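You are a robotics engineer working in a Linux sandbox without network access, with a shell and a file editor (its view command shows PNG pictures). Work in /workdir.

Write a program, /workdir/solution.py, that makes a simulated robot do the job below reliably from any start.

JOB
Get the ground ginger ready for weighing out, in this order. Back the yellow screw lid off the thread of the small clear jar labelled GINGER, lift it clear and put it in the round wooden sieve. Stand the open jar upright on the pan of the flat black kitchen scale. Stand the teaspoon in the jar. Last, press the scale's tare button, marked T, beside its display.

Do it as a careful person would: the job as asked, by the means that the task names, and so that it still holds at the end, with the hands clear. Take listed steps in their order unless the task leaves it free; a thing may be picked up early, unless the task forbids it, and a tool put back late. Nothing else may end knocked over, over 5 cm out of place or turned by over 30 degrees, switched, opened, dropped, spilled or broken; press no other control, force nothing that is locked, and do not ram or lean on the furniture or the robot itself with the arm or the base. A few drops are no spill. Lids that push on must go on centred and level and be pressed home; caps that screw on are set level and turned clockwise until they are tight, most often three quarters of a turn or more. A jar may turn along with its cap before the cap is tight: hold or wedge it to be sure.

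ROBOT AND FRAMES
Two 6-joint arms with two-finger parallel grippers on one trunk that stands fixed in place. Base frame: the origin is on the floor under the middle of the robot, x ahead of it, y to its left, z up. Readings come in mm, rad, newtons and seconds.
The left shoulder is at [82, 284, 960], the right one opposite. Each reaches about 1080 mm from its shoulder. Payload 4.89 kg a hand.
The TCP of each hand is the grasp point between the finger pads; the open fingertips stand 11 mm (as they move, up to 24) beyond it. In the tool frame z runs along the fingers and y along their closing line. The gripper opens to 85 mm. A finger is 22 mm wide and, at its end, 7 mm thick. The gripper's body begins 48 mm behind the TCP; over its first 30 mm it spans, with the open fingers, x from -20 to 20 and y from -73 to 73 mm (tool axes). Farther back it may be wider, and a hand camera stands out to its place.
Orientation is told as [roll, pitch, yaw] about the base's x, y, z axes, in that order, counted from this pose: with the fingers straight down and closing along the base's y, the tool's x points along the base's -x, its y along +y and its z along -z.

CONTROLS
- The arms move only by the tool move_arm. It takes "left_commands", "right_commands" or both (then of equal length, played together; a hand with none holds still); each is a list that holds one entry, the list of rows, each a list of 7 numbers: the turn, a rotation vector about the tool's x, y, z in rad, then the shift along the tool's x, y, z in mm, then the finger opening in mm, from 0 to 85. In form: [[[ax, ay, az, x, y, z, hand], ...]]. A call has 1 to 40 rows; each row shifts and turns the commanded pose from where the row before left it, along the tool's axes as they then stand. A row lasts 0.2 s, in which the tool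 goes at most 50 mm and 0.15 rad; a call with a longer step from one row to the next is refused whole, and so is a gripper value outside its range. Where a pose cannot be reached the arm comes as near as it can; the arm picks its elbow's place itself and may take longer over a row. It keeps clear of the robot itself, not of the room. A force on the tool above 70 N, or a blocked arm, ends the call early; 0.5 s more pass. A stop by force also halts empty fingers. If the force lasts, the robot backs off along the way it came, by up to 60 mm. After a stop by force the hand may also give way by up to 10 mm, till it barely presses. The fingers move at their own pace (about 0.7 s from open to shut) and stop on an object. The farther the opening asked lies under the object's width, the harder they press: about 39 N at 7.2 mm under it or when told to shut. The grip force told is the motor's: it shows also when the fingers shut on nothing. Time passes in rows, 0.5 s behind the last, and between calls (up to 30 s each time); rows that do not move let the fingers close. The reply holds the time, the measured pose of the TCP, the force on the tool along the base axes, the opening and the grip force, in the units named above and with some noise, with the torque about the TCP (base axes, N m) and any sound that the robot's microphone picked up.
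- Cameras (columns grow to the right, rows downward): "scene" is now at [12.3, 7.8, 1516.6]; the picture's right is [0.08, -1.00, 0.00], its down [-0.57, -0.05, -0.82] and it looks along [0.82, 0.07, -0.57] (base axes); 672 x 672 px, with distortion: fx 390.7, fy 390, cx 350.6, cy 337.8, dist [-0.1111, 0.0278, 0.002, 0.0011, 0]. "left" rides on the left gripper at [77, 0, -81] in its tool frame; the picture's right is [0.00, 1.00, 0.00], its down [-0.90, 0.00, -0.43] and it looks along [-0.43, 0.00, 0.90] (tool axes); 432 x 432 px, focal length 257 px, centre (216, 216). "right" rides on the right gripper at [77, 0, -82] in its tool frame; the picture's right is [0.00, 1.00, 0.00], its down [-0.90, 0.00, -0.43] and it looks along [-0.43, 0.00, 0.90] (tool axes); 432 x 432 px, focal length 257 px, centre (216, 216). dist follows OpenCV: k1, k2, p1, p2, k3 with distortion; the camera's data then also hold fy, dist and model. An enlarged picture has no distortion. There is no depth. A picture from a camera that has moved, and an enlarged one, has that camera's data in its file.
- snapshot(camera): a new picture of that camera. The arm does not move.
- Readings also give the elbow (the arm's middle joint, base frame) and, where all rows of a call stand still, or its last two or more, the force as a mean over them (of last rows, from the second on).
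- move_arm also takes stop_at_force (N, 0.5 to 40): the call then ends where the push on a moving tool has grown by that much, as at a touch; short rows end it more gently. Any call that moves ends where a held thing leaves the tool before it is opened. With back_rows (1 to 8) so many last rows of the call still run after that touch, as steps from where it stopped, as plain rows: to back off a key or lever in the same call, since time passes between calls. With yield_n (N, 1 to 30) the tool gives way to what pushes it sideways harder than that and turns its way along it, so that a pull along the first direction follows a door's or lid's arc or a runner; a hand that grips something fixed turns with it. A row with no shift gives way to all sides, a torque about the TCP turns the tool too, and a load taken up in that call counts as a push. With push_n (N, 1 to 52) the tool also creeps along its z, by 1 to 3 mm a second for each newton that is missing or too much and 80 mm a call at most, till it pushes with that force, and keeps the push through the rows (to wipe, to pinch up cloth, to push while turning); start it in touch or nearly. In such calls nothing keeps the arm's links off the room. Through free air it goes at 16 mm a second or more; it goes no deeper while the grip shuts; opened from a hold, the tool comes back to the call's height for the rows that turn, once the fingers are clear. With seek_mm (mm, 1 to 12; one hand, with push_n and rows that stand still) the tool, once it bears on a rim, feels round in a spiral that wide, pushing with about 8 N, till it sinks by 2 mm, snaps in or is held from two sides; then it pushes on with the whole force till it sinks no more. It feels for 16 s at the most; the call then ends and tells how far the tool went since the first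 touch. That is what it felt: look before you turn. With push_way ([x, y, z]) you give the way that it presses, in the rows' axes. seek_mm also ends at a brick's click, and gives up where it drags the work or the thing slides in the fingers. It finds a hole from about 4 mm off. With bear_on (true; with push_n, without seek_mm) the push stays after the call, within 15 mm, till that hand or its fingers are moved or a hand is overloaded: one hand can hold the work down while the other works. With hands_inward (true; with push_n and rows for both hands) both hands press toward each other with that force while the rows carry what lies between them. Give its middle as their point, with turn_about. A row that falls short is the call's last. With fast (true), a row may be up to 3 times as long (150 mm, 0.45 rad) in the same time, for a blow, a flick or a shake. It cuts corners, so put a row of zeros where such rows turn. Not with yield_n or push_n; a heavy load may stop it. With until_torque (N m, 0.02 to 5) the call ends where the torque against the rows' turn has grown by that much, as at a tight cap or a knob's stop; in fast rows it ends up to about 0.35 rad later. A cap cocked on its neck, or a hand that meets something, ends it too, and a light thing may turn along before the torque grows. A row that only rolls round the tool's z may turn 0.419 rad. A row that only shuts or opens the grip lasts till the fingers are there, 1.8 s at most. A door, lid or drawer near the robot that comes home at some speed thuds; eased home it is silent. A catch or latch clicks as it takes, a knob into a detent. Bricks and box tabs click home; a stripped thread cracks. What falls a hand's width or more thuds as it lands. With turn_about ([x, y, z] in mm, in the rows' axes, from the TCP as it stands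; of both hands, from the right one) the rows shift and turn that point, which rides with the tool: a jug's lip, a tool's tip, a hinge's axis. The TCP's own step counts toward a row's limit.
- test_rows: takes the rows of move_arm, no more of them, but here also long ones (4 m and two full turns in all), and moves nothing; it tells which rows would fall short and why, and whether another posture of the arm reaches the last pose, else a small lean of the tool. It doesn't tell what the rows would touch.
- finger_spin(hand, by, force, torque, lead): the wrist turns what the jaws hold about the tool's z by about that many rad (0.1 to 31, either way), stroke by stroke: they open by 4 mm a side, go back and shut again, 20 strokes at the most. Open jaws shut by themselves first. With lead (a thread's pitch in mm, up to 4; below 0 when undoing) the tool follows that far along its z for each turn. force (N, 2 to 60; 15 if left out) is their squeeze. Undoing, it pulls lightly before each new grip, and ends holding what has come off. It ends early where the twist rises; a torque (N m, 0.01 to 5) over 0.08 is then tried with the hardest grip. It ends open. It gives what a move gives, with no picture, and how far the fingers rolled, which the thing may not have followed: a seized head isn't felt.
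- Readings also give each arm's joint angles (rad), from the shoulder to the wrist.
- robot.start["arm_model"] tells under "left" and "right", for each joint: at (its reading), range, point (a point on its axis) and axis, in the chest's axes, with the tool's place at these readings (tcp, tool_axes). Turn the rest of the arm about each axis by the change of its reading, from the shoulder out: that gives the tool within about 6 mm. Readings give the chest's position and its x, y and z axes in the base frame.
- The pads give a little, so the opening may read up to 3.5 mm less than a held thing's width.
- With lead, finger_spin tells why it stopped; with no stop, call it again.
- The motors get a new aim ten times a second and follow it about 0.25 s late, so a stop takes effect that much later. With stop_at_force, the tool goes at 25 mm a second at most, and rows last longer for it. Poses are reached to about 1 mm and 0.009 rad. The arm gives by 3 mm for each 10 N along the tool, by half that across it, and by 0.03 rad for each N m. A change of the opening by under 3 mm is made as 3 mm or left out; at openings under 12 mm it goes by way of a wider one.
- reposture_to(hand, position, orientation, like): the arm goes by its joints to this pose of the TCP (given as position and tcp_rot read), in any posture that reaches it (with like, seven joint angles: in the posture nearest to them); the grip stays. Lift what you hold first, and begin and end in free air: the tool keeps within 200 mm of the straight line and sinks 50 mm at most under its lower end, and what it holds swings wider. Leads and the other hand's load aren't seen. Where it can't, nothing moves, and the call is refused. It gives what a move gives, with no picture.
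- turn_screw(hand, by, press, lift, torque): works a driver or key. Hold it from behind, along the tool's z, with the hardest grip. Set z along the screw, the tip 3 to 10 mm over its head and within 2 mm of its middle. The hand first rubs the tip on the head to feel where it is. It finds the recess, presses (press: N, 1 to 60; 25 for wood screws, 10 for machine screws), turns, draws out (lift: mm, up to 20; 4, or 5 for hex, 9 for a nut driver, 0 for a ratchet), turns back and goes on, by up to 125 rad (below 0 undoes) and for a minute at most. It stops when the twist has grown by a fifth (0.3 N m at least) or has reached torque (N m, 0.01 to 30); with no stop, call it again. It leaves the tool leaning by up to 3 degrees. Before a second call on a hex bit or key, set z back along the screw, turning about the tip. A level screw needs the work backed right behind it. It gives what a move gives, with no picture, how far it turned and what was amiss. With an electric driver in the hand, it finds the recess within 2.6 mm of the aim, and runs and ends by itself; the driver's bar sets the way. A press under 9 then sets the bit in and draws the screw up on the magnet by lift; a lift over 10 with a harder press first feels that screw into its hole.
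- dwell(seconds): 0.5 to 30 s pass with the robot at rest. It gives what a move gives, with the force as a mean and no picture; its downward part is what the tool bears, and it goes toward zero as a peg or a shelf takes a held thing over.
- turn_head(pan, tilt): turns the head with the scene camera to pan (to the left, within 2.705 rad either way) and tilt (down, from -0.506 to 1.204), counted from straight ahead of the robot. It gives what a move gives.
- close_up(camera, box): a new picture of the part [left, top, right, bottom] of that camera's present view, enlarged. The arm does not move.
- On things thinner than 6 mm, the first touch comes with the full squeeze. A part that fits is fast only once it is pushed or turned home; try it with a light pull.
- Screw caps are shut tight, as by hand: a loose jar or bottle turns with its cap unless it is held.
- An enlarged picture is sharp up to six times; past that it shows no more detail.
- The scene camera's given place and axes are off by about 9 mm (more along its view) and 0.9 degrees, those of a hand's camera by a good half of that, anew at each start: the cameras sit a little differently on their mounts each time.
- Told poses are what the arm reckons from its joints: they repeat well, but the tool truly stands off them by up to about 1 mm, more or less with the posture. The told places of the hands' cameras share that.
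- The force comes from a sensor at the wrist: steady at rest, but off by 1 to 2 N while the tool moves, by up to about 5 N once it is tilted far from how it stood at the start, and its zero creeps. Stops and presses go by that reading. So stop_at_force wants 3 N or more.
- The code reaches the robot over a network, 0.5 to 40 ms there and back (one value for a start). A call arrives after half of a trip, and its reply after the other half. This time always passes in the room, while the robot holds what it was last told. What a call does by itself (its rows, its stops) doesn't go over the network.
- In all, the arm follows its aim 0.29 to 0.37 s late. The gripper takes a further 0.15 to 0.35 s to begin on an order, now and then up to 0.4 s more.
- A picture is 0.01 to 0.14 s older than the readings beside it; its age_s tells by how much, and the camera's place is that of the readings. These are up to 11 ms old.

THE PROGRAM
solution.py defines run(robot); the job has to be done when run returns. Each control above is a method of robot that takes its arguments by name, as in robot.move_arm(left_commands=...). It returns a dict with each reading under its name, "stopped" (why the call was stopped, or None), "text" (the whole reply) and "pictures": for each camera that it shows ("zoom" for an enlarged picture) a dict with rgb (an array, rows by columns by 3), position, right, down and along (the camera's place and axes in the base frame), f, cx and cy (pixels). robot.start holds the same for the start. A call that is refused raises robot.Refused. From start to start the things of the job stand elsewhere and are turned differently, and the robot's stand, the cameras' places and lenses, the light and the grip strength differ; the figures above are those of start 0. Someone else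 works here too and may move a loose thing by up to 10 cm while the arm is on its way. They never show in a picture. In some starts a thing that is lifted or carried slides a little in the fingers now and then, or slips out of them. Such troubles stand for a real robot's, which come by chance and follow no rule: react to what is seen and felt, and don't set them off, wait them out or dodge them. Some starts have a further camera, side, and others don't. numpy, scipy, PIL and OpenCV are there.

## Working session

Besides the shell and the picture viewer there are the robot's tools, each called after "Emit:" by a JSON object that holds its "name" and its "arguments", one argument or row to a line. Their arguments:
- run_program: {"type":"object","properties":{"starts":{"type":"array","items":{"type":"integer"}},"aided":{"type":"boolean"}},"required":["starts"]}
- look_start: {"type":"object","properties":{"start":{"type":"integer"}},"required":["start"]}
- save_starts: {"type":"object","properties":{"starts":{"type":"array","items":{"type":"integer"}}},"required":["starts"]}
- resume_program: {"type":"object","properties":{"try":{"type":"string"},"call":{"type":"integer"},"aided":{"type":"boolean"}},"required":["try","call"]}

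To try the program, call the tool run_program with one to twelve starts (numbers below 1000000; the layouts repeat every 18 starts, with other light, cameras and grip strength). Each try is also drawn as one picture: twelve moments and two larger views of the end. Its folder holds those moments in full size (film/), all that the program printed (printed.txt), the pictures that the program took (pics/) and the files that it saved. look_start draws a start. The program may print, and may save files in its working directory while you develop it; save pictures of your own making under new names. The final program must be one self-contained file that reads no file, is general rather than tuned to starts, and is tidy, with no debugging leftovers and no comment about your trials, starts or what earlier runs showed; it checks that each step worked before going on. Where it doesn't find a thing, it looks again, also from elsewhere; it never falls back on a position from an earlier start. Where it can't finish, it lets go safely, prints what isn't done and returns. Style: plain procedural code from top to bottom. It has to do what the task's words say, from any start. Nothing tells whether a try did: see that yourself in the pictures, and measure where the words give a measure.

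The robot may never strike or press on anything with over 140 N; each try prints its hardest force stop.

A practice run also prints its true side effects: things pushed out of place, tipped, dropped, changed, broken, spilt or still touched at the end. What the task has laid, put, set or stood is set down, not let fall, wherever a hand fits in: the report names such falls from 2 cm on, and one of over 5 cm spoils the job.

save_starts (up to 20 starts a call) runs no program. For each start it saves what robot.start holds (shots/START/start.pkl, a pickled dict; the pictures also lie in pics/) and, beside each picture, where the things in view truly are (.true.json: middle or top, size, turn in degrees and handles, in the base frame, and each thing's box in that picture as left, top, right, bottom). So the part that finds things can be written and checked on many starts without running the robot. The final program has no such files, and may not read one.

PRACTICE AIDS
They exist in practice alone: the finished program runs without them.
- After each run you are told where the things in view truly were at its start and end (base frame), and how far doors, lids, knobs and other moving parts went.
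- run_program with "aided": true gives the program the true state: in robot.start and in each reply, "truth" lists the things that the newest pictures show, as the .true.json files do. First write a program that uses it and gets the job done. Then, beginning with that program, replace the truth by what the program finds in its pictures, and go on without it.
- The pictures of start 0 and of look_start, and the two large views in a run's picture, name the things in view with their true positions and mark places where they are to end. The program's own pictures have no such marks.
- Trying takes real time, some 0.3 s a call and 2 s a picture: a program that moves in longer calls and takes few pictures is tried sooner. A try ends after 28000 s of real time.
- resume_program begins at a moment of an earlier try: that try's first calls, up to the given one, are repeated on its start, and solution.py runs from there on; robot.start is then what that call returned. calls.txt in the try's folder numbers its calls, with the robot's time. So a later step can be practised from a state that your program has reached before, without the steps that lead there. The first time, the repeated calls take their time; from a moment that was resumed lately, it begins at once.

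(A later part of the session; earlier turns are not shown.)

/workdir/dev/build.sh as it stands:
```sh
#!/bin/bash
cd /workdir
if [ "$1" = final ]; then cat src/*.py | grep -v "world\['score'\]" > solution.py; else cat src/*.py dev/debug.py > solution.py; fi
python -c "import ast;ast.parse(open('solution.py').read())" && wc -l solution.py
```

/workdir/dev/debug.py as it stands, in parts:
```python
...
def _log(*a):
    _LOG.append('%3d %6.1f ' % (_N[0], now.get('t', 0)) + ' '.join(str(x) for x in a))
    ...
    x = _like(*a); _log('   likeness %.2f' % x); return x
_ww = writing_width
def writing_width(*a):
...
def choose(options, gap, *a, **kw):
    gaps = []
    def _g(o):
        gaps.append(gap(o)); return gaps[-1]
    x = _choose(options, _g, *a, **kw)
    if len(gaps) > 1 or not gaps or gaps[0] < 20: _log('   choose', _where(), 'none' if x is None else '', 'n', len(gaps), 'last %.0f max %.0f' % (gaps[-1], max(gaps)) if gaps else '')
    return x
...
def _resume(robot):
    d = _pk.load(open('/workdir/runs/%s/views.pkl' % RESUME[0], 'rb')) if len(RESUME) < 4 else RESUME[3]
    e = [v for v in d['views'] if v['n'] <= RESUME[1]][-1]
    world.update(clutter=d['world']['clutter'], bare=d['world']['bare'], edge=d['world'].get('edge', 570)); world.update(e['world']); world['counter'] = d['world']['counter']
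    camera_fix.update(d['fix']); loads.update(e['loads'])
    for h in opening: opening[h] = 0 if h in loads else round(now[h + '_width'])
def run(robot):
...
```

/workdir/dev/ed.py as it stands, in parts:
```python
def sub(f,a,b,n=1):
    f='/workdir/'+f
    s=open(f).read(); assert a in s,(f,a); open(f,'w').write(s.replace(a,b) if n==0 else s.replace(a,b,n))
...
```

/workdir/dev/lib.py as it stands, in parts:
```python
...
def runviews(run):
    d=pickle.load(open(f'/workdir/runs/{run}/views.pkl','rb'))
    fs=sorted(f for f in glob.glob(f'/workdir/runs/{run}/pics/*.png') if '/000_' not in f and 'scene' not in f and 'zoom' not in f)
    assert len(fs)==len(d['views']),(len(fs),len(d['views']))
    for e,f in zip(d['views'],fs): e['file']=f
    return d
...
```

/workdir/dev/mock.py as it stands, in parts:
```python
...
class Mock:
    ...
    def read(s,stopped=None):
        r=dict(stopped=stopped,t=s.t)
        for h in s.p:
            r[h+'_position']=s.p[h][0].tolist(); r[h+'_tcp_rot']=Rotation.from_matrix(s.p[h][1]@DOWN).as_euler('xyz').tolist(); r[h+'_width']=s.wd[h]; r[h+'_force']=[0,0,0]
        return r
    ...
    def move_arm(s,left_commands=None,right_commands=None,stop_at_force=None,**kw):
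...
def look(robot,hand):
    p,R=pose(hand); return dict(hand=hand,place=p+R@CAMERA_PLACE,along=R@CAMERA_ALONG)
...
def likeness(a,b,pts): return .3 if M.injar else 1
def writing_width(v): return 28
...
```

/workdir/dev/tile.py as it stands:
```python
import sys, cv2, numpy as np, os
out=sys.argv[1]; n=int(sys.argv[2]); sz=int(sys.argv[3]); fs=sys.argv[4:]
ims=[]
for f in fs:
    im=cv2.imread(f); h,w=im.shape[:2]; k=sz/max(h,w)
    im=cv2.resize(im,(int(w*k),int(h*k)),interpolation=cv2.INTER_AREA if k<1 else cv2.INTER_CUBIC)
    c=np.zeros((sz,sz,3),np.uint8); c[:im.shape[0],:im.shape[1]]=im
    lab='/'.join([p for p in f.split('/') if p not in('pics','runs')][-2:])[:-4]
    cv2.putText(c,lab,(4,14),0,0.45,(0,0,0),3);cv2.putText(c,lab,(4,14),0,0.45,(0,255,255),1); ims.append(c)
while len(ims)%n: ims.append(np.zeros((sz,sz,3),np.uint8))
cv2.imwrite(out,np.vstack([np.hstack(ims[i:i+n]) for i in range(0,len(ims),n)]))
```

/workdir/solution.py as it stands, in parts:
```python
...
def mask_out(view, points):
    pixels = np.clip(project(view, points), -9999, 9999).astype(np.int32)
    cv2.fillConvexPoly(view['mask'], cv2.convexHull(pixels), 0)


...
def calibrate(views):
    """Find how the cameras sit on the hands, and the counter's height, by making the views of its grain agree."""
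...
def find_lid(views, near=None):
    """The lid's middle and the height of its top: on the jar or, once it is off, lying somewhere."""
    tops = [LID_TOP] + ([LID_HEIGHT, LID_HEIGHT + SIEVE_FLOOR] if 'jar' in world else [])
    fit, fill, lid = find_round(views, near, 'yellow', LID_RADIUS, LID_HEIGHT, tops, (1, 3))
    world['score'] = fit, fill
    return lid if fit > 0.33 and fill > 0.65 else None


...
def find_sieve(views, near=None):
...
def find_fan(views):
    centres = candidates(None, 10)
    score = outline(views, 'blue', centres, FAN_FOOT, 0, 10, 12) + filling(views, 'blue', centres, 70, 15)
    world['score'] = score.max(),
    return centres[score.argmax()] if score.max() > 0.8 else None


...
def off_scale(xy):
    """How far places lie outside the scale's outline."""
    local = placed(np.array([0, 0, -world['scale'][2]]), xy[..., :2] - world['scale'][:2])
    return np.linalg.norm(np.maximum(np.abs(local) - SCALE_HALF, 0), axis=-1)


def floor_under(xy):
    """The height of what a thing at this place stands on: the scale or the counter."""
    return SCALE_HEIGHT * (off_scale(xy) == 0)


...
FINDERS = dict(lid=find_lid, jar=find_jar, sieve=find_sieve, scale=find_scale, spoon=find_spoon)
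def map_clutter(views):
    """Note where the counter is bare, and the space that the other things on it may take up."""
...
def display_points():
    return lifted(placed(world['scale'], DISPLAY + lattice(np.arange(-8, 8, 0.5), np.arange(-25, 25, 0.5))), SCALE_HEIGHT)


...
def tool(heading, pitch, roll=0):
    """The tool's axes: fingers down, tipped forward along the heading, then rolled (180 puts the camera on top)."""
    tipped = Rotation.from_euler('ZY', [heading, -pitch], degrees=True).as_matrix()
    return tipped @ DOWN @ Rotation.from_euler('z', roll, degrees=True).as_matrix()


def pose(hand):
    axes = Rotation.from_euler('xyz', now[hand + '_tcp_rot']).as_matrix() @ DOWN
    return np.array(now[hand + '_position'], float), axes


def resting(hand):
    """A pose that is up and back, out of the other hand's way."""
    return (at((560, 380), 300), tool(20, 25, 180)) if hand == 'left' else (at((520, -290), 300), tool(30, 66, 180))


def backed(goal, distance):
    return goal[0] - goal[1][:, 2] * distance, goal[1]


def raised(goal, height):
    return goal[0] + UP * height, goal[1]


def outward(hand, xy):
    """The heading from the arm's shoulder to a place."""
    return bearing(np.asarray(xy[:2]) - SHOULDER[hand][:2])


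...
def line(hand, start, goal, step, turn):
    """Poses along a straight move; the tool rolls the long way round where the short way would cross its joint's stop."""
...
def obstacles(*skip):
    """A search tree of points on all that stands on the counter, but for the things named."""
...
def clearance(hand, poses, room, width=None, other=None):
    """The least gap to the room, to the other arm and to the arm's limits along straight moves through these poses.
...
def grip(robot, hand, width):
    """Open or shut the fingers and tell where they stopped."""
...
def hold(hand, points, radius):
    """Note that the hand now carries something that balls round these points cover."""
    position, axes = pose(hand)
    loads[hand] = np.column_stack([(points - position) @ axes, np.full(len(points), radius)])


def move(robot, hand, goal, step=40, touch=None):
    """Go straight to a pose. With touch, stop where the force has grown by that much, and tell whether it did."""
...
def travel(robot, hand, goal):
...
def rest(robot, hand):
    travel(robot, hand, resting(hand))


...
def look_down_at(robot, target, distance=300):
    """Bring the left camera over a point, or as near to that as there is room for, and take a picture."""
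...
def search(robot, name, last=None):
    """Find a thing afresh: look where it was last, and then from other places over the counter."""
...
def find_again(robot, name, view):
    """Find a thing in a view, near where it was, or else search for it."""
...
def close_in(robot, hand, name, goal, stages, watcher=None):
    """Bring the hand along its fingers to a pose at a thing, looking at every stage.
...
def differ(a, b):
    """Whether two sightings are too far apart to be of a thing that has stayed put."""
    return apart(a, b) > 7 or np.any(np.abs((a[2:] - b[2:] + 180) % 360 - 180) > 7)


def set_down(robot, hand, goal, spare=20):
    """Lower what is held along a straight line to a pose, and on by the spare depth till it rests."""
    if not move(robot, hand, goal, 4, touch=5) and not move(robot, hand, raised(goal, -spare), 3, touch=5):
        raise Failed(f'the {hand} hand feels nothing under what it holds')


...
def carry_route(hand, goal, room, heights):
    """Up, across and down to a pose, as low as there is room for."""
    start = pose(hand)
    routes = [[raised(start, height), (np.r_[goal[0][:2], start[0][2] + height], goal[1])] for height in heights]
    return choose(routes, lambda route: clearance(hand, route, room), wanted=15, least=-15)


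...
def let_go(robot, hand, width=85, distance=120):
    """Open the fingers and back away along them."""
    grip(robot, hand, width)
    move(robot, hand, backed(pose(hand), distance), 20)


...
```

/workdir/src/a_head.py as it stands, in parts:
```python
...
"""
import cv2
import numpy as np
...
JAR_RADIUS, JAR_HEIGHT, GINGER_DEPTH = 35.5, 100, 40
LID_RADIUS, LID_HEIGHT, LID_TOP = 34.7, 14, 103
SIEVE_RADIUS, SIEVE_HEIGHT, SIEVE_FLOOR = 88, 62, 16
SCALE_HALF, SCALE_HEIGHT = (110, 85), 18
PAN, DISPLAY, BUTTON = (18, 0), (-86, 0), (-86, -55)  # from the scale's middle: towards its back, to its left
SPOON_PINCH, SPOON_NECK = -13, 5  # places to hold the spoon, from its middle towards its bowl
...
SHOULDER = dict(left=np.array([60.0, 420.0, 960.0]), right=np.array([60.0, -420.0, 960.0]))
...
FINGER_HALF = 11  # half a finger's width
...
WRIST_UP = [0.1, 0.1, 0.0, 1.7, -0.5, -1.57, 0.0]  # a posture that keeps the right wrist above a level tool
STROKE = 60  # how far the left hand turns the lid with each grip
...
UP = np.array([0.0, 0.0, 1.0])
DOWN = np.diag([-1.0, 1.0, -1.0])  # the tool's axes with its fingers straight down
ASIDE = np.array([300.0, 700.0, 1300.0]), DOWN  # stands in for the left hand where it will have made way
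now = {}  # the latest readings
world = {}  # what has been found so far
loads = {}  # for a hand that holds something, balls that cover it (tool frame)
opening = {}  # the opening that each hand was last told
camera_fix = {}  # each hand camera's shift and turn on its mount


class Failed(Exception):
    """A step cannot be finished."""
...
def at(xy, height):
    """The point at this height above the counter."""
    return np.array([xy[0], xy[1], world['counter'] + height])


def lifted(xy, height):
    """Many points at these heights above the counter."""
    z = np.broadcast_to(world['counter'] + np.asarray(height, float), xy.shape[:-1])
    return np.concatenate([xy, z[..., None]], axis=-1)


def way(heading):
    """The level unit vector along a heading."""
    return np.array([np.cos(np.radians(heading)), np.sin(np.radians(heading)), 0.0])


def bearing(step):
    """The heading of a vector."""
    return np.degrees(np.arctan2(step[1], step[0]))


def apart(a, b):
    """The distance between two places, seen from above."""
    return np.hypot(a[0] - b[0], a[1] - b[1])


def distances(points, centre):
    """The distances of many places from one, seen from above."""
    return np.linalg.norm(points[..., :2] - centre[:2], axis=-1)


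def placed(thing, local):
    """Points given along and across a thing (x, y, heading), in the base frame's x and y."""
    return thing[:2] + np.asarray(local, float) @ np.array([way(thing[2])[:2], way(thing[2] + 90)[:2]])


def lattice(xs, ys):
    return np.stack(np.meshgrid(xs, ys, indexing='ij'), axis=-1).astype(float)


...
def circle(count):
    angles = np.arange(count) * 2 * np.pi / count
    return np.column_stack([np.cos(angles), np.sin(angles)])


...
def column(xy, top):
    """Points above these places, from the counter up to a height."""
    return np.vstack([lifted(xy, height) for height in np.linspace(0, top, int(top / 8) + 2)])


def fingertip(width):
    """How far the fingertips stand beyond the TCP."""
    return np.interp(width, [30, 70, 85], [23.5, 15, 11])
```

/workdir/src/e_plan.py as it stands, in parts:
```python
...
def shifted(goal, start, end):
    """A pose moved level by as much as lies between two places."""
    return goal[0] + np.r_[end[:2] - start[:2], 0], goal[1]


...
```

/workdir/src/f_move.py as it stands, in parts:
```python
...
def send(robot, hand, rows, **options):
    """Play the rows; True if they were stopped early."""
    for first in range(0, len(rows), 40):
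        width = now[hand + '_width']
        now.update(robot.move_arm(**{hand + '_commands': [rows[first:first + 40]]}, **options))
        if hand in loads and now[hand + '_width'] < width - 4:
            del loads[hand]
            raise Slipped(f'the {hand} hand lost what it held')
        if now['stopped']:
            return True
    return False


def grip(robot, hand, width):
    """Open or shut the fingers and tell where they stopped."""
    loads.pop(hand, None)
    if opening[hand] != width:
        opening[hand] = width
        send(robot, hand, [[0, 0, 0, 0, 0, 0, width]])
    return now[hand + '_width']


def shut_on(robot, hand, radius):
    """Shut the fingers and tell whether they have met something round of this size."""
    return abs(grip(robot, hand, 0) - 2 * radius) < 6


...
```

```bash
    route = free_route(hand, goal)
    if route is None:
        raise Failed(f'there is no free way for the {hand} hand')
    for end in route[1:]:
        if np.linalg.norm(end[0] - pose(hand)[0]) > 2 or np.abs(end[1] - pose(hand)[1]).max() > 0.02:
            move(robot, hand, end)


def rest(robot, hand):
    travel(robot, hand, resting(hand))


def set_down(robot, hand, goal):
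    """Lower what is held along a straight line to a pose, and on from there till it rests."""
    if not move(robot, hand, goal, 4, touch=5) and not move(robot, hand, raised(goal, -20), 3, touch=5):
        raise Failed(f'the {hand} hand feels nothing under what it holds')


def let_go(robot, hand, width=85, distance=120):
    """Open the fingers and back away along them."""
    grip(robot, hand, width)
    move(robot, hand, backed(pose(hand), distance), 20)


def mask_robot(view, hand):
    """Mask what the hand holds, and the other arm."""
    position, axes = pose(hand)
    if hand in loads:
        cover = loads[hand][:, None, :3] + corners([-1, 1], [-1, 1], [-1, 1]) * loads[hand][:, None, 3:]
        mask_out(view, position + cover.reshape(-1, 3) @ axes.T)
    position, axes = pose(OTHER[hand])
    (middles,), radii = body_balls(OTHER[hand], position[None], axes[None], now[OTHER[hand] + '_width'])
    for middle, radius in zip(middles, radii + 4):
        if (middle - view['place']) @ view['axes'][:, 2] > 2 * radius:
            mask_out(view, middle + radius * circle(12) @ view['axes'][:, :2].T)


def look(robot, hand):
    """A new view from a hand's camera."""
    now.update(robot.snapshot(camera=hand))
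    view = make_view(hand, now['pictures'][hand], *pose(hand), now[hand + '_width'])
    mask_robot(view, hand)
    return view


def look_down_at(robot, target, distance):
    """Bring the left camera over a point, or as near to that as there is room for, and take a picture."""
    options = []
    for pitch in (25, 40, 55, 70):
        for turn in (25, -25, 50, -50):
            axes = tool(outward('left', target) + turn, pitch, 180)
            options.append((target - axes @ (CAMERA_PLACE + distance * CAMERA_ALONG), axes))
    rolls = arm_shape('left', *map(np.array, zip(pose('left'), *options)))[1]
    room = obstacles()
    for i in np.argsort(np.abs(rolls[1:] - rolls[0]) > 180, kind='stable'):
        if clearance('left', [options[i]] * 2, room) > 45 and free_route('left', options[i]):
            travel(robot, 'left', options[i])
            break
    return look(robot, 'left')


def search(robot, name, last=None):
    """Find a thing afresh: look where it was last, and then from other places over the counter."""
    last = world.get(name) if last is None else last
    spots = [(640, 150), (850, 300), (800, -50), (620, 380), (950, 100), (600, -100), (540, 150)]
    for spot in spots if last is None else [last] + spots:
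        found = FINDERS[name]([look_down_at(robot, at(spot, 0), 340)])
        if found is not None:
            world[name] = found
            return
    raise Failed(f'the {name} is not to be seen')


def find_again(robot, name, view):
    """Find a thing in a view, near where it was, or else search for it."""
    seen = FINDERS[name]([view], world[name])
    if seen is None:
        search(robot, name)
    else:
        world[name] = seen


def differ(a, b):
    """Whether two sightings are too far apart to be of a thing that has stayed put."""
    return apart(a, b) > 7 or np.any(np.abs((a[2:] - b[2:] + 180) % 360 - 180) > 7)


def close_in(robot, hand, name, goal, stages, watcher=None):
    """Bring the hand along its fingers towards a pose at a thing, looking at each of these distances from it.

    Gives the pose as corrected by the last look. Where the thing is no longer in its place, the hand backs out,
    the thing is found again and None is given.
    """
    planned = world[name]
    travel(robot, hand, backed(goal, stages[0]))
    for stage in stages:
        bumped = stage != stages[0] and move(robot, hand, backed(shifted(goal, planned, world[name]), stage), touch=10)
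        seen = FINDERS[name]([look(robot, watcher or hand)], world[name])
        if bumped or seen is None or differ(seen, world[name]):
            move(robot, hand, backed(pose(hand), stages[0] - stage), 20)
            find_again(robot, name, look(robot, watcher or hand))
            return None
        world[name] = seen
    return shifted(goal, planned, world[name])


EOF
cat dev/mock.py | head -150
```

```text
"""kinematic mock: planning only.  python dev/mock.py [-v] [-p] layout[:seed] ..."""
import sys, copy, glob, pickle, time, traceback
_src=''.join(open(f).read() for f in sorted(glob.glob('/workdir/src/*.py')))
open('/tmp/sol.py','w').write(_src); exec(compile(_src,'/tmp/sol.py','exec'))
np.set_printoptions(precision=0,suppress=True,linewidth=200)
W=pickle.load(open('/workdir/dev/worlds.pkl','rb'))
V='-v' in sys.argv; P='-p' in sys.argv
def stack():
    f,n=sys._getframe(1),[]
    while f: n.append(f.f_code.co_name); f=f.f_back
    return n
class Mock:
    class Refused(Exception): pass
    def __init__(s,w,rng):
        s.w=w; s.rng=rng; s.t=0; s.calls=0; s.held={}; s.strokes=0; s.notes=[]; s.injar=False
        s.T={k:np.array(w[k],float) for k in('lid','sieve','scale','spoon')}; s.T['jar']=np.r_[w['lid'][:2],0]; s.off=False
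        s.p=dict(left=(np.array([800,280,1160.]),tool(-165,-35)),right=(np.array([520,-300,1200.]),tool(10,60,180))); s.wd=dict(left=85,right=85)
        s.victim=rng.choice(['jar','jar','spoon','spoon','sieve','scale']) if P else None
        s.start=s.read()
    def read(s,stopped=None):
        r=dict(stopped=stopped,t=s.t)
        for h in s.p:
            r[h+'_position']=s.p[h][0].tolist(); r[h+'_tcp_rot']=Rotation.from_matrix(s.p[h][1]@DOWN).as_euler('xyz').tolist(); r[h+'_width']=s.wd[h]; r[h+'_force']=[0,0,0]
        return r
    def person(s,h):
        v=s.victim
        if v is None or v in s.held.values() or np.linalg.norm(s.p[h][0]-at(s.T[v],30))>150: return
        if v=='jar' and s.off or v=='scale' and floor_under(s.T['jar']) or v=='sieve' and s.T['lid'][2]<50: return
        if h in s.held and v in('jar','spoon') or 'right' in s.held and v=='jar': return
        sv=dict(world); world.update({k:x for k,x in s.T.items() if k!='lid'}); room=obstacles(v,'lid')
        for _ in range(60):
            d=way(s.rng.uniform(0,360))[:2]*s.rng.uniform(40,100); x=s.T[v].copy(); x[:2]+=d; world[v]=x
            pts=obstacles(*[k for k in 'lid jar sieve scale spoon fan clutter'.split() if k!=v]).data
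            if room.query(pts)[0].min()>10 and pts[:,0].min()>world['edge']:
                s.T[v]=x; s.notes.append(f'{v} moved to {x}')
                if v=='jar': s.T['lid'][:2]=x[:2]
                break
        world.clear(); world.update(sv); s.victim=None
    def move_arm(s,left_commands=None,right_commands=None,stop_at_force=None,**kw):
        h='left' if left_commands else 'right'; rows=np.array((left_commands or right_commands)[0]); st=stack(); s.calls+=1; s.t+=len(rows)*.2+1
        p,R=s.p[h]; p0=p; stopped=None
        if stop_at_force and 'set_down' in st:
            s.sd=getattr(s,'sd',0)+1
            if s.sd%2==0: return s.read('touch')
        if stop_at_force and st[3]=='unscrew_lid' and s.wd[h]<75:
            s.strokes+=1
            if s.strokes<2: return s.read('touch')
            s.off=True; s.held[h]='lid'
        P_,F_=[p],[R]
        for r in rows:
            assert np.linalg.norm(r[3:6])<=50 and np.linalg.norm(r[:3])<=.15
            p=p+R@r[3:6]; R=R@Rotation.from_rotvec(r[:3]).as_matrix(); P_.append(p); F_.append(R)
        easy,roll,_=arm_shape(h,np.array(P_),np.array(F_))
        if easy.min()<-3: s.notes.append(f'hard {h} {st[3:6]}')
        o='left' if h=='right' else 'right'
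        a,ra=body_balls(h,np.array(P_),np.array(F_),s.wd[h],None); b,rb=body_balls(o,s.p[o][0][None],s.p[o][1][None],s.wd[o],None)
        g=(np.linalg.norm(a[:,:,None]-b[0],axis=3)-ra[:,None]-rb).min()
        if g<(20 if 'unscrew_lid' not in st and 'lay_lid_in_sieve' not in st else 2): s.notes.append(f'arms {g:.0f} {h} {st[3:6]}')
        s.p[h]=p,R
        if h in s.held:
            k=s.held[h]; s.T[k][:2]+=(p-p0)[:2]
            if k=='jar' and not s.off: s.T['lid'][:2]=s.T[k][:2]
            if k=='spoon': s.T[k][2]+=bearing(R[:,1])-bearing(F_[0][:,1]); s.T[k][:2]=p[:2]
        w=rows[-1][6]
        if w==0 and s.wd[h]>1 and h not in s.held:
            s.wd[h]=0
            if apart(p,s.T['jar'])<12 and p[2]<1030:
                s.wd[h]=69.5
                if not(h=='left' and 'right' in s.held): s.held[h]='jar'
            elif apart(p,s.T['spoon'])<45 and p[2]<960: s.wd[h]=7; s.held[h]='spoon'
        elif w>0:
            s.wd[h]=w; k=s.held.pop(h,None)
            if k=='lid': s.T['lid'][2]=30
            if k=='jar': s.T['jar'][2]=18*(apart(s.T['jar'],s.T['scale'])<60)
            if k=='spoon' and p[2]>980: s.injar=True
        s.person(h)
        if V: print(s.calls,h[0],'<'.join(st[3:6]),p,len(rows),'w',s.wd[h],'gap %.0f'%g)
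        return s.read(stopped)
    def dwell(s,seconds): return s.read()
def survey(robot): world.update(copy.deepcopy(robot.w))
def look(robot,hand):
    p,R=pose(hand); return dict(hand=hand,place=p+R@CAMERA_PLACE,along=R@CAMERA_ALONG)
def _f(name):
    def f(views,near=None):
        if name=='spoon' and M.injar: return None
        x=M.T[name].copy(); d=at(x,30)-views[0]['place']
        if d@views[0]['along']/np.linalg.norm(d)<np.cos(np.radians(38)):
            if V: print('   not in view',name)
            return None
        x[:2]+=M.rng.normal(0,1,2); return x
    return f
for _k in list(FINDERS): FINDERS[_k]=globals()['find_'+_k]=_f(_k)
def likeness(a,b,pts): return .3 if M.injar else 1
def writing_width(v): return 28
exec(open('/workdir/dev/mock_extra.py').read())
_print=print
def one(arg):
    global M,print
    l,seed=(list(map(int,arg.split(':')))+[0])[:2]
    for d in(now,world,loads,opening): d.clear()
    M=Mock(W[l],np.random.default_rng(seed*100+l)); out=[]; t=time.time()
    if not V: print=lambda *a:out.append(' '.join(map(str,a)))
    try: run(M)
    except Exception: out.append(traceback.format_exc()[-600:])
    print=_print
    return f'{arg} calls {M.calls} t {M.t:.0f} cpu {time.time()-t:.0f} '+' | '.join([o for o in out if not o.startswith('Done')]+list(dict.fromkeys(M.notes)))
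args=[a for a in sys.argv[1:] if a[0]!='-']
if not args: args=[str(l) for l in sorted(W)]
elif args[0][0]==':': args=[f'{l}{a}' for a in args for l in sorted(W)]
if V: [print(one(a)) for a in args]
else:
    import multiprocessing as mp
    with mp.Pool(2) as pool:
        for r in pool.imap(one,args): print(r[:420],flush=True)
```

```bash
cd /workdir && grep -h -i "left the\|slip\|leaves" runs/01[5-8]_*/debug.txt | cut -c1-260 | head -5; cat > src/g_job.py <<'EOF'
# ---------------------------------------------------------------- the survey

def survey(robot):
    """Look over the counter with both hands, set up their cameras and find everything."""
    move(robot, 'left', (at((600, 340), 330), tool(15, 0)))
    views = [look(robot, 'left')]
    orientation = Rotation.from_matrix(tool(10, 45, 180) @ DOWN).as_euler('xyz').tolist()
    position = at((570, -260), 320).tolist()
    now.update(robot.reposture_to(hand='right', position=position, orientation=orientation, like=WRIST_UP))
    views.append(look(robot, 'right'))
    for xy, height, angles in (((700, -120), 250, (40, 45, 230)), ((600, -40), 270, (35, 60, 165))):
        move(robot, 'right', (at(xy, height), tool(*angles)))
        views.append(look(robot, 'right'))
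    move(robot, 'right', resting('right'))
    for xy, height, angles in (((690, 260), 290, (-75, 0)), ((700, 130), 250, (-170, -25)),
                               ((800, 280), 260, (-165, -35))):
        move(robot, 'left', (at(xy, height), tool(*angles)))
        views.append(look(robot, 'left'))
    calibrate(views)
    fan = find_fan(views)
    if fan is not None:
        world['fan'] = fan
    for name in ('lid', 'sieve', 'scale', 'spoon'):
        found = FINDERS[name](views)
        if found is None:
            search(robot, name)
        else:
            world[name] = found
        if name == 'lid':  # from here on the jar only hides things, or passes for them
            for view in views:
                mask_out(view, column(world['lid'][:2] + circle(16) * (JAR_RADIUS + 3), LID_TOP + 2))
    map_clutter(views)


# ---------------------------------------------------------------- opening the jar

def side_grip(xy, base, heading):
    """The right hand's pose round the jar."""
    return at(xy, base + 52), tool(heading, 72, 180)


def lid_grip(xy, heading):
    """The left hand's pose for turning the lid, straight from above."""
    return at(xy, LID_TOP + 4), tool(heading, 0, 180)


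def top_grips(xy, height):
    """The left hand's poses from above on something round, the most upright first."""
    return [(at(xy, height), tool(outward('left', xy) + turn, pitch, 180))
            for pitch in (0, 12, 22, 32, 42) for turn in (30, 55, -30, 15, -55, 80, -80, -15)]


def hold_jar(hand, xy, base, top):
    heights = base + np.linspace(8, top - 8, 5)
    hold(hand, np.vstack([lifted(xy[:2] + circle(10) * (JAR_RADIUS - 8), height) for height in heights]), 8)


def hold_lid(xy, top):
    hold('left', lifted(xy[:2] + circle(10) * (LID_RADIUS - 8), top - LID_HEIGHT / 2), 8)


def opening_headings(xy):
    """Headings for the right hand on the jar and for the middle of the left hand's strokes; None without room."""
    room = obstacles('lid')

    def gap(headings):
        right = side_grip(xy, 0, headings[0])
        strokes = [lid_grip(xy, headings[1] + turn) for turn in (-STROKE / 2, STROKE / 2)]
        left = [raised(strokes[0], 60), *strokes, raised(strokes[1], 35)]
        return min(clearance('right', [backed(right, 120), right], room, 85, other=ASIDE),
                   clearance('left', left, room, 80, other=right))

    straight = outward('right', xy)
    options = [(straight + turn, straight + turn + more) for turn in (0, 10, -10, 20, -20, 30) for more in (0, 12)]
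    return choose(options, gap, wanted=4, least=2)


def bare_spots(reaches):
    """Bare places on the counter, outside the sieve and off the scale, within each hand's distance of its shoulder."""
    spots = world['bare']
    ok = (distances(spots, world['sieve']) > SIEVE_RADIUS) & (floor_under(spots) == 0)
    for hand, reach in reaches.items():
        ok &= distances(spots, SHOULDER[hand]) < reach
    return spots[ok]


def bring_jar_closer(robot):
    """With the left hand, move the shut jar to a bare spot where both hands can work on it."""
    room, spots = obstacles('lid'), bare_spots(dict(left=790, right=950))
    free = room.query(lifted(spots, 10))[0]
    ok = (free > JAR_RADIUS + 20) & (distances(spots, world['sieve']) > SIEVE_RADIUS + 100)
    cost = distances(spots, world['lid']) - 2 * np.minimum(free, 90)
    spot = next((spot for spot in spots[ok][np.argsort(cost[ok])][:200:4] if opening_headings(spot) is not None), None)
    if spot is None:
        raise Failed('there is no free spot where both hands reach the jar')

    def gap(start):
        end = shifted(start, world['lid'], spot)
        poses = [backed(start, 110), start, raised(start, 50), raised(end, 50), end, backed(end, 110)]
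        return clearance('left', poses, room, 85)

    goal = choose(top_grips(world['lid'], LID_TOP - LID_HEIGHT), gap, least=-15)
    if goal is None:
        raise Failed('the jar is out of reach')
    grip(robot, 'left', 85)
    goal = close_in(robot, 'left', 'lid', goal, (110, 70, 40, 0))
    if goal is None:
        return
    move(robot, 'left', goal)
    with suppress(Slipped):
        if shut_on(robot, 'left', JAR_RADIUS):
            hold_jar('left', world['lid'], 0, LID_TOP)
            goal = shifted(pose('left'), world['lid'], spot)
            route = carry_route('left', goal, room, (30, 50, 80, 120))
            if route is None:
                raise Failed('there is no free way for the jar')
            for end in route:
                move(robot, 'left', end, 20)
            set_down(robot, 'left', goal)
    world['lid'][:2] = pose('left')[0][:2]
    let_go(robot, 'left', 85, 110)
    find_again(robot, 'lid', look(robot, 'left'))


def take_jar(robot, name, heading, watcher=None):
    """Close the right hand round the jar, going by its 'lid' or by the open 'jar'; False if it has to be tried anew."""
    grip(robot, 'right', 85)
    base = world['jar'][2] if name == 'jar' else 0
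    goal = close_in(robot, 'right', name, side_grip(world[name], base, heading), (120, 85, 55, 25, 0), watcher)
    if goal is None:
        return False
    move(robot, 'right', goal)
    if shut_on(robot, 'right', JAR_RADIUS):
        hold_jar('right', pose('right')[0], base, JAR_HEIGHT)
        return True
    let_go(robot, 'right')
    search(robot, name)
    return False


def unscrew_lid(robot):
    """Hold the jar with the right hand, and turn the lid with the left till it follows a light pull."""
    for _ in range(8):
        headings = opening_headings(world['lid'])
        if headings is None:
            rest(robot, 'right')
            bring_jar_closer(robot)
            continue
        rest(robot, 'left')
        if take_jar(robot, 'lid', headings[0]):
            break
    else:
        raise Failed('the jar could not be taken hold of')
    start = lid_grip(world['lid'], headings[1] - STROKE / 2)
    travel(robot, 'left', raised(start, 45))
    if move(robot, 'left', start, touch=10):
        raise Failed('the left hand does not get onto the lid')
    for stroke in range(16):
        if not shut_on(robot, 'left', LID_RADIUS):
            raise Failed('the left hand does not get a grip on the lid')
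        move(robot, 'left', (pose('left')[0], tool(headings[1] + STROKE / 2, 0, 180)))
        if stroke >= 2:
            stopped = move(robot, 'left', raised(pose('left'), 18), 1.5, touch=6)
            lost = now['left_width'] < 2 * LID_RADIUS - 8
            if lost or not stopped:
                break
        grip(robot, 'left', 80)
        move(robot, 'left', start)
    else:
        raise Failed('the lid does not come off its thread')
    world['jar'] = np.r_[world['lid'][:2], 0]
    if lost:
        let_go(robot, 'left', 85, 60)
    else:
        hold_lid(pose('left')[0], LID_TOP + pose('left')[0][2] - start[0][2])


# ---------------------------------------------------------------- the lid into the sieve

def pick_up_lid(robot):
    """Pick the lid up from where it has fallen; False if it has to be tried anew."""
    if 'right' in loads:
        let_go(robot, 'right')
        rest(robot, 'right')
    room = obstacles('lid')
    goal = choose(top_grips(world['lid'], world['lid'][2] + 6),
                  lambda goal: clearance('left', [backed(goal, 90), goal, raised(goal, 30)], room, 85), least=-15)
    if goal is None:
        raise Failed('the lid lies out of reach')
    grip(robot, 'left', 85)
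    goal = close_in(robot, 'left', 'lid', goal, (90, 55, 25))
    if goal is None:
        return False
    move(robot, 'left', goal, 4, touch=5)
    if shut_on(robot, 'left', LID_RADIUS):
        hold_lid(world['lid'], world['lid'][2])
        return True
    let_go(robot, 'left', 85, 90)
    search(robot, 'lid')
    return False


def lower_lid_into_sieve(robot):
    """Lay the held lid on the sieve's mesh; False if it has to be tried anew."""
    room = obstacles()
    options = []
    for _, axes in top_grips(world['sieve'], 0):
        lid = loads['left'][:, :3] @ axes.T
        options.append((at(world['sieve'] - lid.mean(axis=0)[:2], SIEVE_FLOOR + 7 - lid[:, 2].min()), axes))
    goal = choose(options, lambda goal: clearance('left', [backed(goal, 130), goal], room, 80), least=-15)
    if goal is None:
        raise Failed('the sieve is out of reach')
    goal = close_in(robot, 'left', 'sieve', goal, (130, 95, 65))
    if goal is None:
        return False
    set_down(robot, 'left', goal)
    if pose('left')[0][2] > goal[0][2] + 22:  # it rests on the rim
        move(robot, 'left', backed(goal, 130), 20)
        return False
    let_go(robot, 'left', 80, 130)
    return True


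def lay_lid_in_sieve(robot):
    """Lift the lid clear and lay it in the sieve, till it is seen there."""
    for _ in range(10):
        with suppress(Slipped):
            if 'left' not in loads and not pick_up_lid(robot):
                continue
            if 'lid' in world:
                del world['lid']
                move(robot, 'left', raised(pose('left'), 18), 10)
            if not lower_lid_into_sieve(robot):
                continue
        if opening['left'] == 0:
            let_go(robot, 'left', 85, 60)
        world['lid'] = np.r_[pose('left')[0][:2], 0]
        view = look(robot, 'left')
        lid, sieve = find_lid([view]), find_sieve([view], world['sieve'])
        if lid is None or sieve is None:
            search(robot, 'sieve')
            search(robot, 'lid')
        else:
            world.update(lid=lid, sieve=sieve)
        if apart(world['lid'], world['sieve']) < SIEVE_RADIUS - LID_RADIUS + 5:
            return
    raise Failed('the lid does not get into the sieve')


# ---------------------------------------------------------------- the jar onto the scale

def jar_grips(xy, base, turns):
    return [side_grip(xy, base, outward('right', xy) + turn) for turn in turns]


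def carry_jar_to_pan(robot):
    """Carry the held jar to the pan and set it down. If it slides in the fingers short of the scale, put it back."""
    start, before, room = pose('right'), look(robot, 'right'), obstacles('jar', 'scale')
    ginger = lifted(world['jar'][:2] + lattice(range(-22, 23), range(-22, 23)), world['jar'][2] + GINGER_DEPTH)
    for _ in range(4):
        scale = world['scale']
        pan = placed(scale, PAN)
        goal = choose(jar_grips(pan, SCALE_HEIGHT, (0, 10, -10, 20, 30)),
                      lambda goal: clearance('right', [raised(goal, 25), goal, backed(goal, 120)], room, 85, ASIDE),
                      least=-15)
        route = goal and carry_route('right', goal, room, goal[0][2] - pose('right')[0][2] + np.array([22, 40, 70]))
        if route is None:
            raise Failed('there is no free way for the jar to the scale')
        short_of_scale = [end for end in zip(*line('right', *route, 5, 1)) if off_scale(end[0]) > JAR_RADIUS + 12]
        for end in route[:1] + short_of_scale[-1:]:
            move(robot, 'right', end, 15)
            if likeness(before, look(robot, 'right'), ginger) < 0.5:
                move(robot, 'right', shifted((end[0], start[1]), end[0], start[0]), 15)
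                set_down(robot, 'right', start)
                return
        move(robot, 'right', route[1], 15)
        find_again(robot, 'scale', look_down_at(robot, at(pan, 0), 400))
        if not differ(scale, world['scale']):
            break
    set_down(robot, 'right', goal)


def take_open_jar(robot):
    """Close the right hand round the open jar, with the left camera watching; False if it has to be tried anew."""
    jar = world['jar']
    look_down_at(robot, at(jar, GINGER_DEPTH), 330)
    room = obstacles('jar')
    goal = choose(jar_grips(jar, jar[2], (0, 10, -10, 20, -20, 30)),
                  lambda goal: clearance('right', [backed(goal, 120), goal], room, 85), wanted=5, least=-10)
    if goal is None:
        raise Failed('the open jar is out of reach')
    return take_jar(robot, 'jar', bearing(goal[1][:, 2]), 'left')


def stand_jar_on_scale(robot):
    """Set the jar on the pan, till it is seen standing there."""
    for _ in range(8):
        if 'right' not in loads:
            view = look_down_at(robot, at(world['jar'], GINGER_DEPTH), 320)
            find_again(robot, 'scale', view)
            find_again(robot, 'jar', view)
            if apart(world['jar'], placed(world['scale'], PAN)) < 25:
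                return
            if not take_open_jar(robot):
                continue
        rest(robot, 'left')
        with suppress(Slipped):
            carry_jar_to_pan(robot)
        world['jar'] = np.r_[pose('right')[0][:2], floor_under(pose('right')[0])]
        let_go(robot, 'right')
        rest(robot, 'right')
    raise Failed('the jar does not get onto the pan')


# ---------------------------------------------------------------- the spoon into the jar

def spoon_grip(spoon, along, lean, skew=0):
    """The left hand's pose with its fingertips down beside the handle, leaning away from the bowl."""
    axes = tool(spoon[2] + 180 + skew, -lean)
    tips = at(placed(spoon, [along, 0]), floor_under(spoon) + FINGER_HALF * abs(axes[2, 0]))
    return tips - axes[:, 2] * fingertip(30), axes


def choose_spoon_grip(along, leans):
    """A grip at this place on the handle, with one of these leans, that there is room for; else None."""
    room = obstacles('spoon', 'scale') if floor_under(world['spoon']) else obstacles('spoon')
    return choose([spoon_grip(world['spoon'], along, lean, skew) for skew in (0, 12, -12) for lean in leans],
                  lambda goal: clearance('left', [backed(goal, 90), goal, raised(goal, 40)], room, 30),
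                  wanted=8, least=-20)


def pick_up_spoon(robot, goal):
    """Pinch the spoon's handle and lift it; False if it has to be tried anew."""
    grip(robot, 'left', 30)
    goal = close_in(robot, 'left', 'spoon', goal, (90, 60, 35, 12))
    if goal is None:
        return False
    move(robot, 'left', raised(goal, -5), 2, touch=4)
    if not 2.5 < grip(robot, 'left', 0) < 13:
        let_go(robot, 'left', 30, 90)
        search(robot, 'spoon')
        return False
    position, axes = pose('left')
    spoon = world.pop('spoon')
    towards_bowl = np.cross(UP, axes[:, 1])[:2]
    middle = position[:2] + towards_bowl * ((spoon[:2] - position[:2]) @ towards_bowl)
    hold('left', lifted(middle + np.linspace(-58, 58, 11)[:, None] * towards_bowl, floor_under(spoon) + 8), 12)
    move(robot, 'left', raised(pose('left'), 40), 10)
    return True


def lay_spoon_closer(robot):
    """Move the spoon, held anyhow, to a bare spot where it can be taken the right way."""
    goal = choose_spoon_grip(SPOON_NECK, (0, 15, -15, 25, -25, -35, -45))
    if goal is None:
        raise Failed('the spoon is out of reach')
    lean = np.degrees(np.arcsin(goal[1][:, 2] @ way(world['spoon'][2])))
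    room, spots = obstacles('spoon'), bare_spots(dict(left=740))
    spots = spots[np.argsort(-room.query(lifted(spots, 5))[0])][:60:3]

    def gap(place):
        free = room.query(lifted(placed(place, [[-70, 0], [0, 0], [70, 0]]), 5))[0].min() - 15
        grips = spoon_grip(place, SPOON_NECK, lean), spoon_grip(place, SPOON_PINCH, 25)
        return min(free, *(clearance('left', [backed(end, 90), end], room, 30) for end in grips))

    turns = (120, -120, 80, -80, 40, -40)
    place = choose([np.r_[spot, outward('left', spot) + turn] for spot in spots for turn in turns], gap)
    if place is None:
        raise Failed('there is no free spot for the spoon')
    if pick_up_spoon(robot, goal):
        goal = spoon_grip(place, SPOON_NECK, lean)
        travel(robot, 'left', raised(goal, 30))
        set_down(robot, 'left', goal)
        let_go(robot, 'left', 30, 90)
        world['spoon'] = place


def lower_spoon_into_jar(robot, before):
    """Stand the held spoon in the jar, bowl down; False if the jar is not where the picture from before shows it."""
    ends = loads['left'][[0, -1], :3]
    towards_bowl = (ends[1] - ends[0]) / np.linalg.norm(ends[1] - ends[0])
    tip = ends[1] + 12 * towards_bowl
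    pitch = np.degrees(np.arctan2(towards_bowl[0], towards_bowl[2]))
    room, foot = obstacles('jar', 'scale'), at(world['jar'], world['jar'][2] + 22)
    options = [tool(outward('left', foot) + turn, pitch) for turn in (0, -15, 15, -30, 30)]
    goal = choose([(foot - axes @ tip, axes) for axes in options],
                  lambda goal: clearance('left', [raised(goal, 115), goal, backed(goal, 100)], room, 30))
    if goal is None:
        raise Failed('the spoon cannot be brought over the jar')
    travel(robot, 'left', raised(goal, 115))
    across = np.outer(np.arange(-50, 51, 2), way(bearing(foot - before['place']) + 90))
    if likeness(before, look(robot, 'right'), foot + across[:, None] + np.outer(np.arange(-22, 40, 2), UP)) < 0.7:
        return False
    move(robot, 'left', goal, touch=4)
    if pose('left')[0][2] > goal[0][2] + 25:  # it has met the rim
        move(robot, 'left', raised(goal, 115), 20)
        return False
    let_go(robot, 'left', 24, 100)
    return True


def look_at_scale(robot):
    """The right camera's view from its resting place, without the left hand or its shadow in it."""
    rest(robot, 'left')
    return look(robot, 'right')


def stand_spoon_in_jar(robot):
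    """Put the spoon in the jar, till its handle is seen sticking out and the scale shows another weight."""
    before = look_at_scale(robot)
    for _ in range(10):
        with suppress(Slipped):
            if 'left' not in loads:
                goal = choose_spoon_grip(SPOON_PINCH, (25, 32, 18))
                if goal is None or placed(world['spoon'], [SPOON_PINCH, 0])[0] < world['edge']:
                    lay_spoon_closer(robot)
                    continue
                if not pick_up_spoon(robot, goal):
                    continue
            if not lower_spoon_into_jar(robot, before):
                stand_jar_on_scale(robot)
                before = look_at_scale(robot)
                continue
        last = pose('left')[0]
        after = look_at_scale(robot)
        if new_handle(before, after) > 0.35 and likeness(before, after, display_points()) < 0.8:
            return
        grip(robot, 'left', 85)
        search(robot, 'spoon', last)
    raise Failed('the spoon does not get into the jar')


# ---------------------------------------------------------------- taring, and the whole job

def press_tare(robot):
    """Press the button with an edge of the shut right fingers, till the display's writing is as short as "0 g"."""
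    grip(robot, 'right', 0)
    edge = np.array([-9, 0, fingertip(0) - 0.5])
    for attempt in range(6):
        button, room = placed(world['scale'], BUTTON), obstacles('scale')
        options = [tool(outward('right', button) + turn, pitch, 180) for pitch in (35, 45) for turn in (0, -15, 15, 30)]
        goal = choose([(at(button, SCALE_HEIGHT + 3) - axes @ edge, axes) for axes in options],
                      lambda goal: clearance('right', [backed(goal, 110), goal], room, 1))
        if goal is None:
            raise Failed('the tare button is out of reach')
        goal = close_in(robot, 'right', 'scale', goal, (110,))
        if goal is None:
            continue
        move(robot, 'right', raised(goal, 12), 20)
        move(robot, 'right', raised(goal, -10), 1.5, touch=6 + attempt)
        move(robot, 'right', raised(goal, 12), 10)
        move(robot, 'right', backed(goal, 110), 20)
        if writing_width(look(robot, 'right')) < 33:
            return
    raise Failed('the display does not show 0 g')


def withdraw(robot):
    """Set down whatever is still held, let go and take both hands away."""
    for hand in ('left', 'right'):
        try:
            if hand in loads:
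                move(robot, hand, raised(pose(hand), -300), touch=5)
            if opening[hand] == 0 and now[hand + '_width'] > 3:
                let_go(robot, hand, 85, 60)
            rest(robot, hand)
        except (Failed, robot.Refused) as trouble:
            print(f'The {hand} hand stays where it is: {trouble}.')


def run(robot):
    now.update(robot.start)
    world['counter'] = 900.0  # a worktop's usual height, until it is measured
    for hand in ('left', 'right'):
        camera_fix[hand], opening[hand] = np.zeros(6), 85
    steps = [(survey, 'find the things'),
             (unscrew_lid, 'unscrew the lid'),
             (lay_lid_in_sieve, 'put the lid in the sieve'),
             (stand_jar_on_scale, 'stand the jar on the scale'),
             (stand_spoon_in_jar, 'stand the spoon in the jar'),
             (press_tare, 'press the tare button')]
    for number, (step, words) in enumerate(steps):
        try:
            step(robot)
        except (Failed, robot.Refused) as trouble:
            print(f'Not done: {", ".join(words for _, words in steps[number:])} ({trouble}).')
            break
        print(f'Done: {words}.')
    withdraw(robot)
EOF
sed -i 's/^import cv2$/from contextlib import suppress\n\nimport cv2/' src/a_head.py
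cat dev/mock_extra.py
cat >> dev/mock_extra.py <<'EOF'
def new_handle(a,b): return 1 if M.injar else 0
EOF
python - <<'EOF'
import re
s=open('/workdir/dev/debug.py').read()
s=s.replace("_ww = writing_width","_nh = new_handle\ndef new_handle(*a):\n    x = _nh(*a); _log('   handle %.2f' % x); return x\n_ww = writing_width")
open('/workdir/dev/debug.py','w').write(s)
EOF
dev/build.sh final; awk 'length>120{print FILENAME": "FNR": "length}' solution.py; python -m pyflakes solution.py 2>&1 | head; OMP_NUM_THREADS=1 python dev/mock.py; cat dev/brief.py
```

```text
126  215.3 L send<move<travel [ 670.2  136.9 1049.9] F [-0.6 -0.5 -0.1] w 0.0 stopped in row 3 (left hand): the held thing left the tool; the commanded pose is now the measured one
1333 solution.py
python3.13: No module named pyflakes
0 calls 69 t 159 cpu 1 
1 calls 67 t 145 cpu 1 
2 calls 68 t 153 cpu 1 
3 calls 67 t 154 cpu 1 
4 calls 67 t 141 cpu 1 
5 calls 80 t 172 cpu 1 
6 calls 68 t 155 cpu 2 
7 calls 93 t 212 cpu 2 
8 calls 80 t 181 cpu 2 
9 calls 69 t 153 cpu 1 
10 calls 80 t 174 cpu 1 
11 calls 67 t 153 cpu 1 
12 calls 81 t 187 cpu 2 
13 calls 67 t 147 cpu 1 
14 calls 67 t 156 cpu 1 
15 calls 80 t 162 cpu 1 
16 calls 67 t 153 cpu 1 
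17 calls 68 t 152 cpu 1 
import sys,re,glob
for f in sorted(glob.glob(f'/workdir/runs/{sys.argv[1]}*/debug.txt')):
    L=open(f).read().split('\n'); out=[]; low={}; last={}
    for l in L:
        w=l.split()
        if len(w)<4: continue
        if w[2]=='find':
            m=re.search(r'(None|\]) ((?:-?\d\.\d\d ?)+)',l); s=list(map(float,m.group(2).split()))
            if 'None' in l.split('true')[0]:
                if not (w[3]=='spoon' and re.search(r'tilt ([5-9]\d|1\d\d)',l)): out.append(f'{w[0]}:no-{w[3]}{s}')
                else: out.append(f'(injar{s})')
            else:
                low[w[3]]=min(low.get(w[3],9),s[0])
                e=re.search(r'err (\S+)',l)
                if e and float(e.group(1))>5: out.append(f'{w[0]}:err-{w[3]} {e.group(1)}')
                xy=list(map(float,re.search(r'\[(.*?)\]',l).group(1).split()))[:2]
                if w[3] in last and abs(xy[0]-last[w[3]][0])+abs(xy[1]-last[w[3]][1])>10 and w[3] not in('lid',): out.append(f'{w[0]}:moved-{w[3]}')
                last[w[3]]=xy
        elif w[2]=='likeness': out.append('L'+w[3])
        elif w[2]=='writing': out.append('W'+w[3])
        elif 'heard' in l and 'press_tare' not in l: out.append(w[0]+':'+l.split('heard')[1][:30])
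        elif 'stopped' in l and ('close_in' in l or 'lower_spoon' in l.split('[')[0][:60]) : out.append(w[0]+':bump')
        elif w[2]=='choose' and 'free_route' not in l and 'opening' not in l and float(w[-1])<5: out.append(f'{w[0]}:tight-{w[3].split("<")[0]}{w[-1]}')
        elif w[2]=='choose' and 'free_route' in l and float(w[-1])<5: out.append(f'{w[0]}:route{w[-1]}')
    print(f.split('/')[-2],len([l for l in L if 'take_jar' in l and 'R grip' in l]),' '.join(out),'|',' '.join(f'{k} {v}' for k,v in low.items()))
```

```bash
cd /workdir && python - <<'EOF'
import sys; sys.path.insert(0,'dev')
from ed import sub
sub('src/a_head.py',"opening = {}  # the opening that each hand was last told\n","opening = {}  # the opening that each hand was last told\ngripped = {}  # the opening at which each hand's fingers then stopped\n")
sub('src/f_move.py',"""        width = now[hand + '_width']
        now.update(robot.move_arm(**{hand + '_commands': [rows[first:first + 40]]}, **options))
        if hand in loads and now[hand + '_width'] < width - 4:
""","""        now.update(robot.move_arm(**{hand + '_commands': [rows[first:first + 40]]}, **options))
        if hand in loads and now[hand + '_width'] < max(gripped[hand] - 4, gripped[hand] / 2):
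""")
sub('src/f_move.py',"""        send(robot, hand, [[0, 0, 0, 0, 0, 0, width]])
    return now[hand + '_width']
""","""        send(robot, hand, [[0, 0, 0, 0, 0, 0, width]])
    gripped[hand] = now[hand + '_width']
    return gripped[hand]
""")
sub('dev/debug.py',"    for h in opening: opening[h] = 0 if h in loads else round(now[h + '_width'])","    for h in opening: opening[h] = 0 if h in loads else round(now[h + '_width']); gripped[h] = now[h + '_width']")
sub('dev/brief.py',"        elif w[2]=='writing'","        elif w[2]=='handle': out.append('H'+w[3])\n        elif w[2]=='writing'")
EOF
# how do widths vary while holding?
python - <<'EOF'
import glob,re
for f in sorted(glob.glob('/workdir/runs/01[78]_*/debug.txt')):
    ws={'L':[], 'R':[]}
    for l in open(f):
        w=l.split()
        if len(w)>3 and w[2] in 'LR':
            m=re.search(r' w (\S+)',l); ws[w[2]].append(float(m.group(1)))
    L=[x for x in ws['L'] if x<15]; R=[x for x in ws['R'] if 60<x<78]; Ll=[x for x in ws['L'] if 60<x<78]
    print(f.split('/')[-2],'spoon',min(L),max(L),'jar',min(R),max(R),'lid',min(Ll),max(Ll))
EOF
OMP_NUM_THREADS=1 python dev/mock.py -p :1 :2 | grep -E "Not|hard|arms|Trace|Error"; dev/build.sh
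```

```text
017_start19 spoon 7.7 7.7 jar 69.6 69.6 lid 68.9 69.6
017_start36 spoon 7.5 7.5 jar 71.2 71.2 lid 68.1 69.7
017_start37 spoon 7.2 7.2 jar 68.0 69.6 lid 68.8 69.6
017_start38 spoon 7.7 7.7 jar 67.8 67.8 lid 67.8 69.4
017_start39 spoon 7.1 7.1 jar 67.6 67.6 lid 67.9 69.8
017_start40 spoon 7.2 7.2 jar 67.9 67.9 lid 68.7 69.6
017_start41 spoon 7.6 7.6 jar 70.9 70.9 lid 68.0 71.6
017_start42 spoon 7.2 7.2 jar 69.6 70.4 lid 68.4 69.6
017_start45 spoon 7.6 7.6 jar 70.8 70.8 lid 68.0 69.7
017_start8 spoon 7.2 7.2 jar 67.6 67.6 lid 67.9 69.9
018_start43 spoon 0.0 7.6 jar 70.4 70.4 lid 68.4 70.4
018_start44 spoon 7.7 7.7 jar 67.5 67.5 lid 68.0 70.0
018_start46 spoon 7.5 7.5 jar 67.5 68.0 lid 68.0 69.5
018_start47 spoon 7.2 7.2 jar 71.2 71.2 lid 68.8 69.6
018_start48 spoon 7.6 7.6 jar 68.0 68.5 lid 68.7 70.4
018_start49 spoon 2.7 3.2 jar 70.5 70.5 lid 68.0 69.7
018_start50 spoon 7.5 7.5 jar 67.6 69.9 lid 68.4 69.6
018_start51 spoon 7.6 7.6 jar 67.7 68.0 lid 68.4 71.6
018_start52 spoon 7.3 7.3 jar 68.0 68.0 lid 68.0 69.7
018_start53 spoon 7.2 7.2 jar 70.7 70.7 lid 68.5 69.6
018_start54 spoon 7.5 7.5 jar 71.2 71.2 lid 68.1 69.7
018_start55 spoon 6.7 7.0 jar 69.4 69.4 lid 68.5 69.4
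1418 solution.py
```

```bash
cd /workdir && grep -n "spoon" runs/018_start49/debug.txt | cut -c1-230 | tail -22; python - <<'EOF'
import sys; sys.path.insert(0,'dev')
exec(open('dev/lib.py').read())
fs=[]
for run in ('018_start49','018_start48'):
    d=runviews(run); V=d['views']
    fs+=[e['file'] for e in V if 'pick_up_spoon' in e['where']][-1:]+[e['file'] for e in V if 'lower_spoon' in e['where']]
open('/tmp/ims.txt','w').write(' '.join(fs))
EOF
python dev/tile.py dev/t.png 3 480 $(cat /tmp/ims.txt)
```

```text
12: 15   20.8    find spoon left [750.2 301.6 295. ] 0.83 0.75 true [751.0, 301.0, 907.0] tilt 0 err 1.0
85: 80  128.3    choose spoon_grips<stand_spoon_in_jar  n 6 last 9 max 9
86: 81  128.3 L send<grip<pick_up_spoon [ 734.2  -59.5 1153.2] F [-1.1  1.2  1.1] w 30.5 
88: 83  138.9    find spoon left [751.3 301.9 295.2] 0.88 0.78 true [751.0, 301.0, 907.0] tilt 0 err 1.0
90: 85  141.2    find spoon left [751.2 302.2 294.7] 0.86 0.80 true [751.0, 301.0, 907.0] tilt 0 err 1.3
92: 87  143.5    find spoon left [751.5 301.6 295.1] 0.87 0.79 true [751.0, 301.0, 907.0] tilt 0 err 0.8
94: 89  145.6    find spoon left [751.5 301.3 295.4] 0.87 0.63 true [751.0, 301.0, 907.0] tilt 0 err 0.6
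95: 90  145.6 L send<move<pick_up_spoon [741.8 319.7 924.9] F [-1.4  0.6  1.7] w 30.5 stopped in row 9 (left hand): the force on the tool changed by as much as was asked; the commanded pose now li
96: 91  148.5 L send<grip<pick_up_spoon [741.8 319.7 925.4] F [-1.5  1.1  2.5] w 3.2 
97: 92  149.9 L send<move<pick_up_spoon [741.4 319.7 965.1] F [-0.6  0.7 -0.2] w 3.2 
98: 92  151.4    choose free_route<travel<lower_spoon_into_jar  n 2 last 25 max 25
102: 97  157.8 L send<move<lower_spoon_into_jar [ 751.8  -40.4 1030.2] F [-4.7  4.7  2.5] w 2.7 
105:100  166.2 L send<grip<stand_spoon_in_jar [ 671.8   12.3 1061.6] F [-4.5  4.8  2.2] w 85.3 
107:102  172.6    find spoon left None 0.35 0.30 true [766.0, -65.0, 994.0] tilt 113
```

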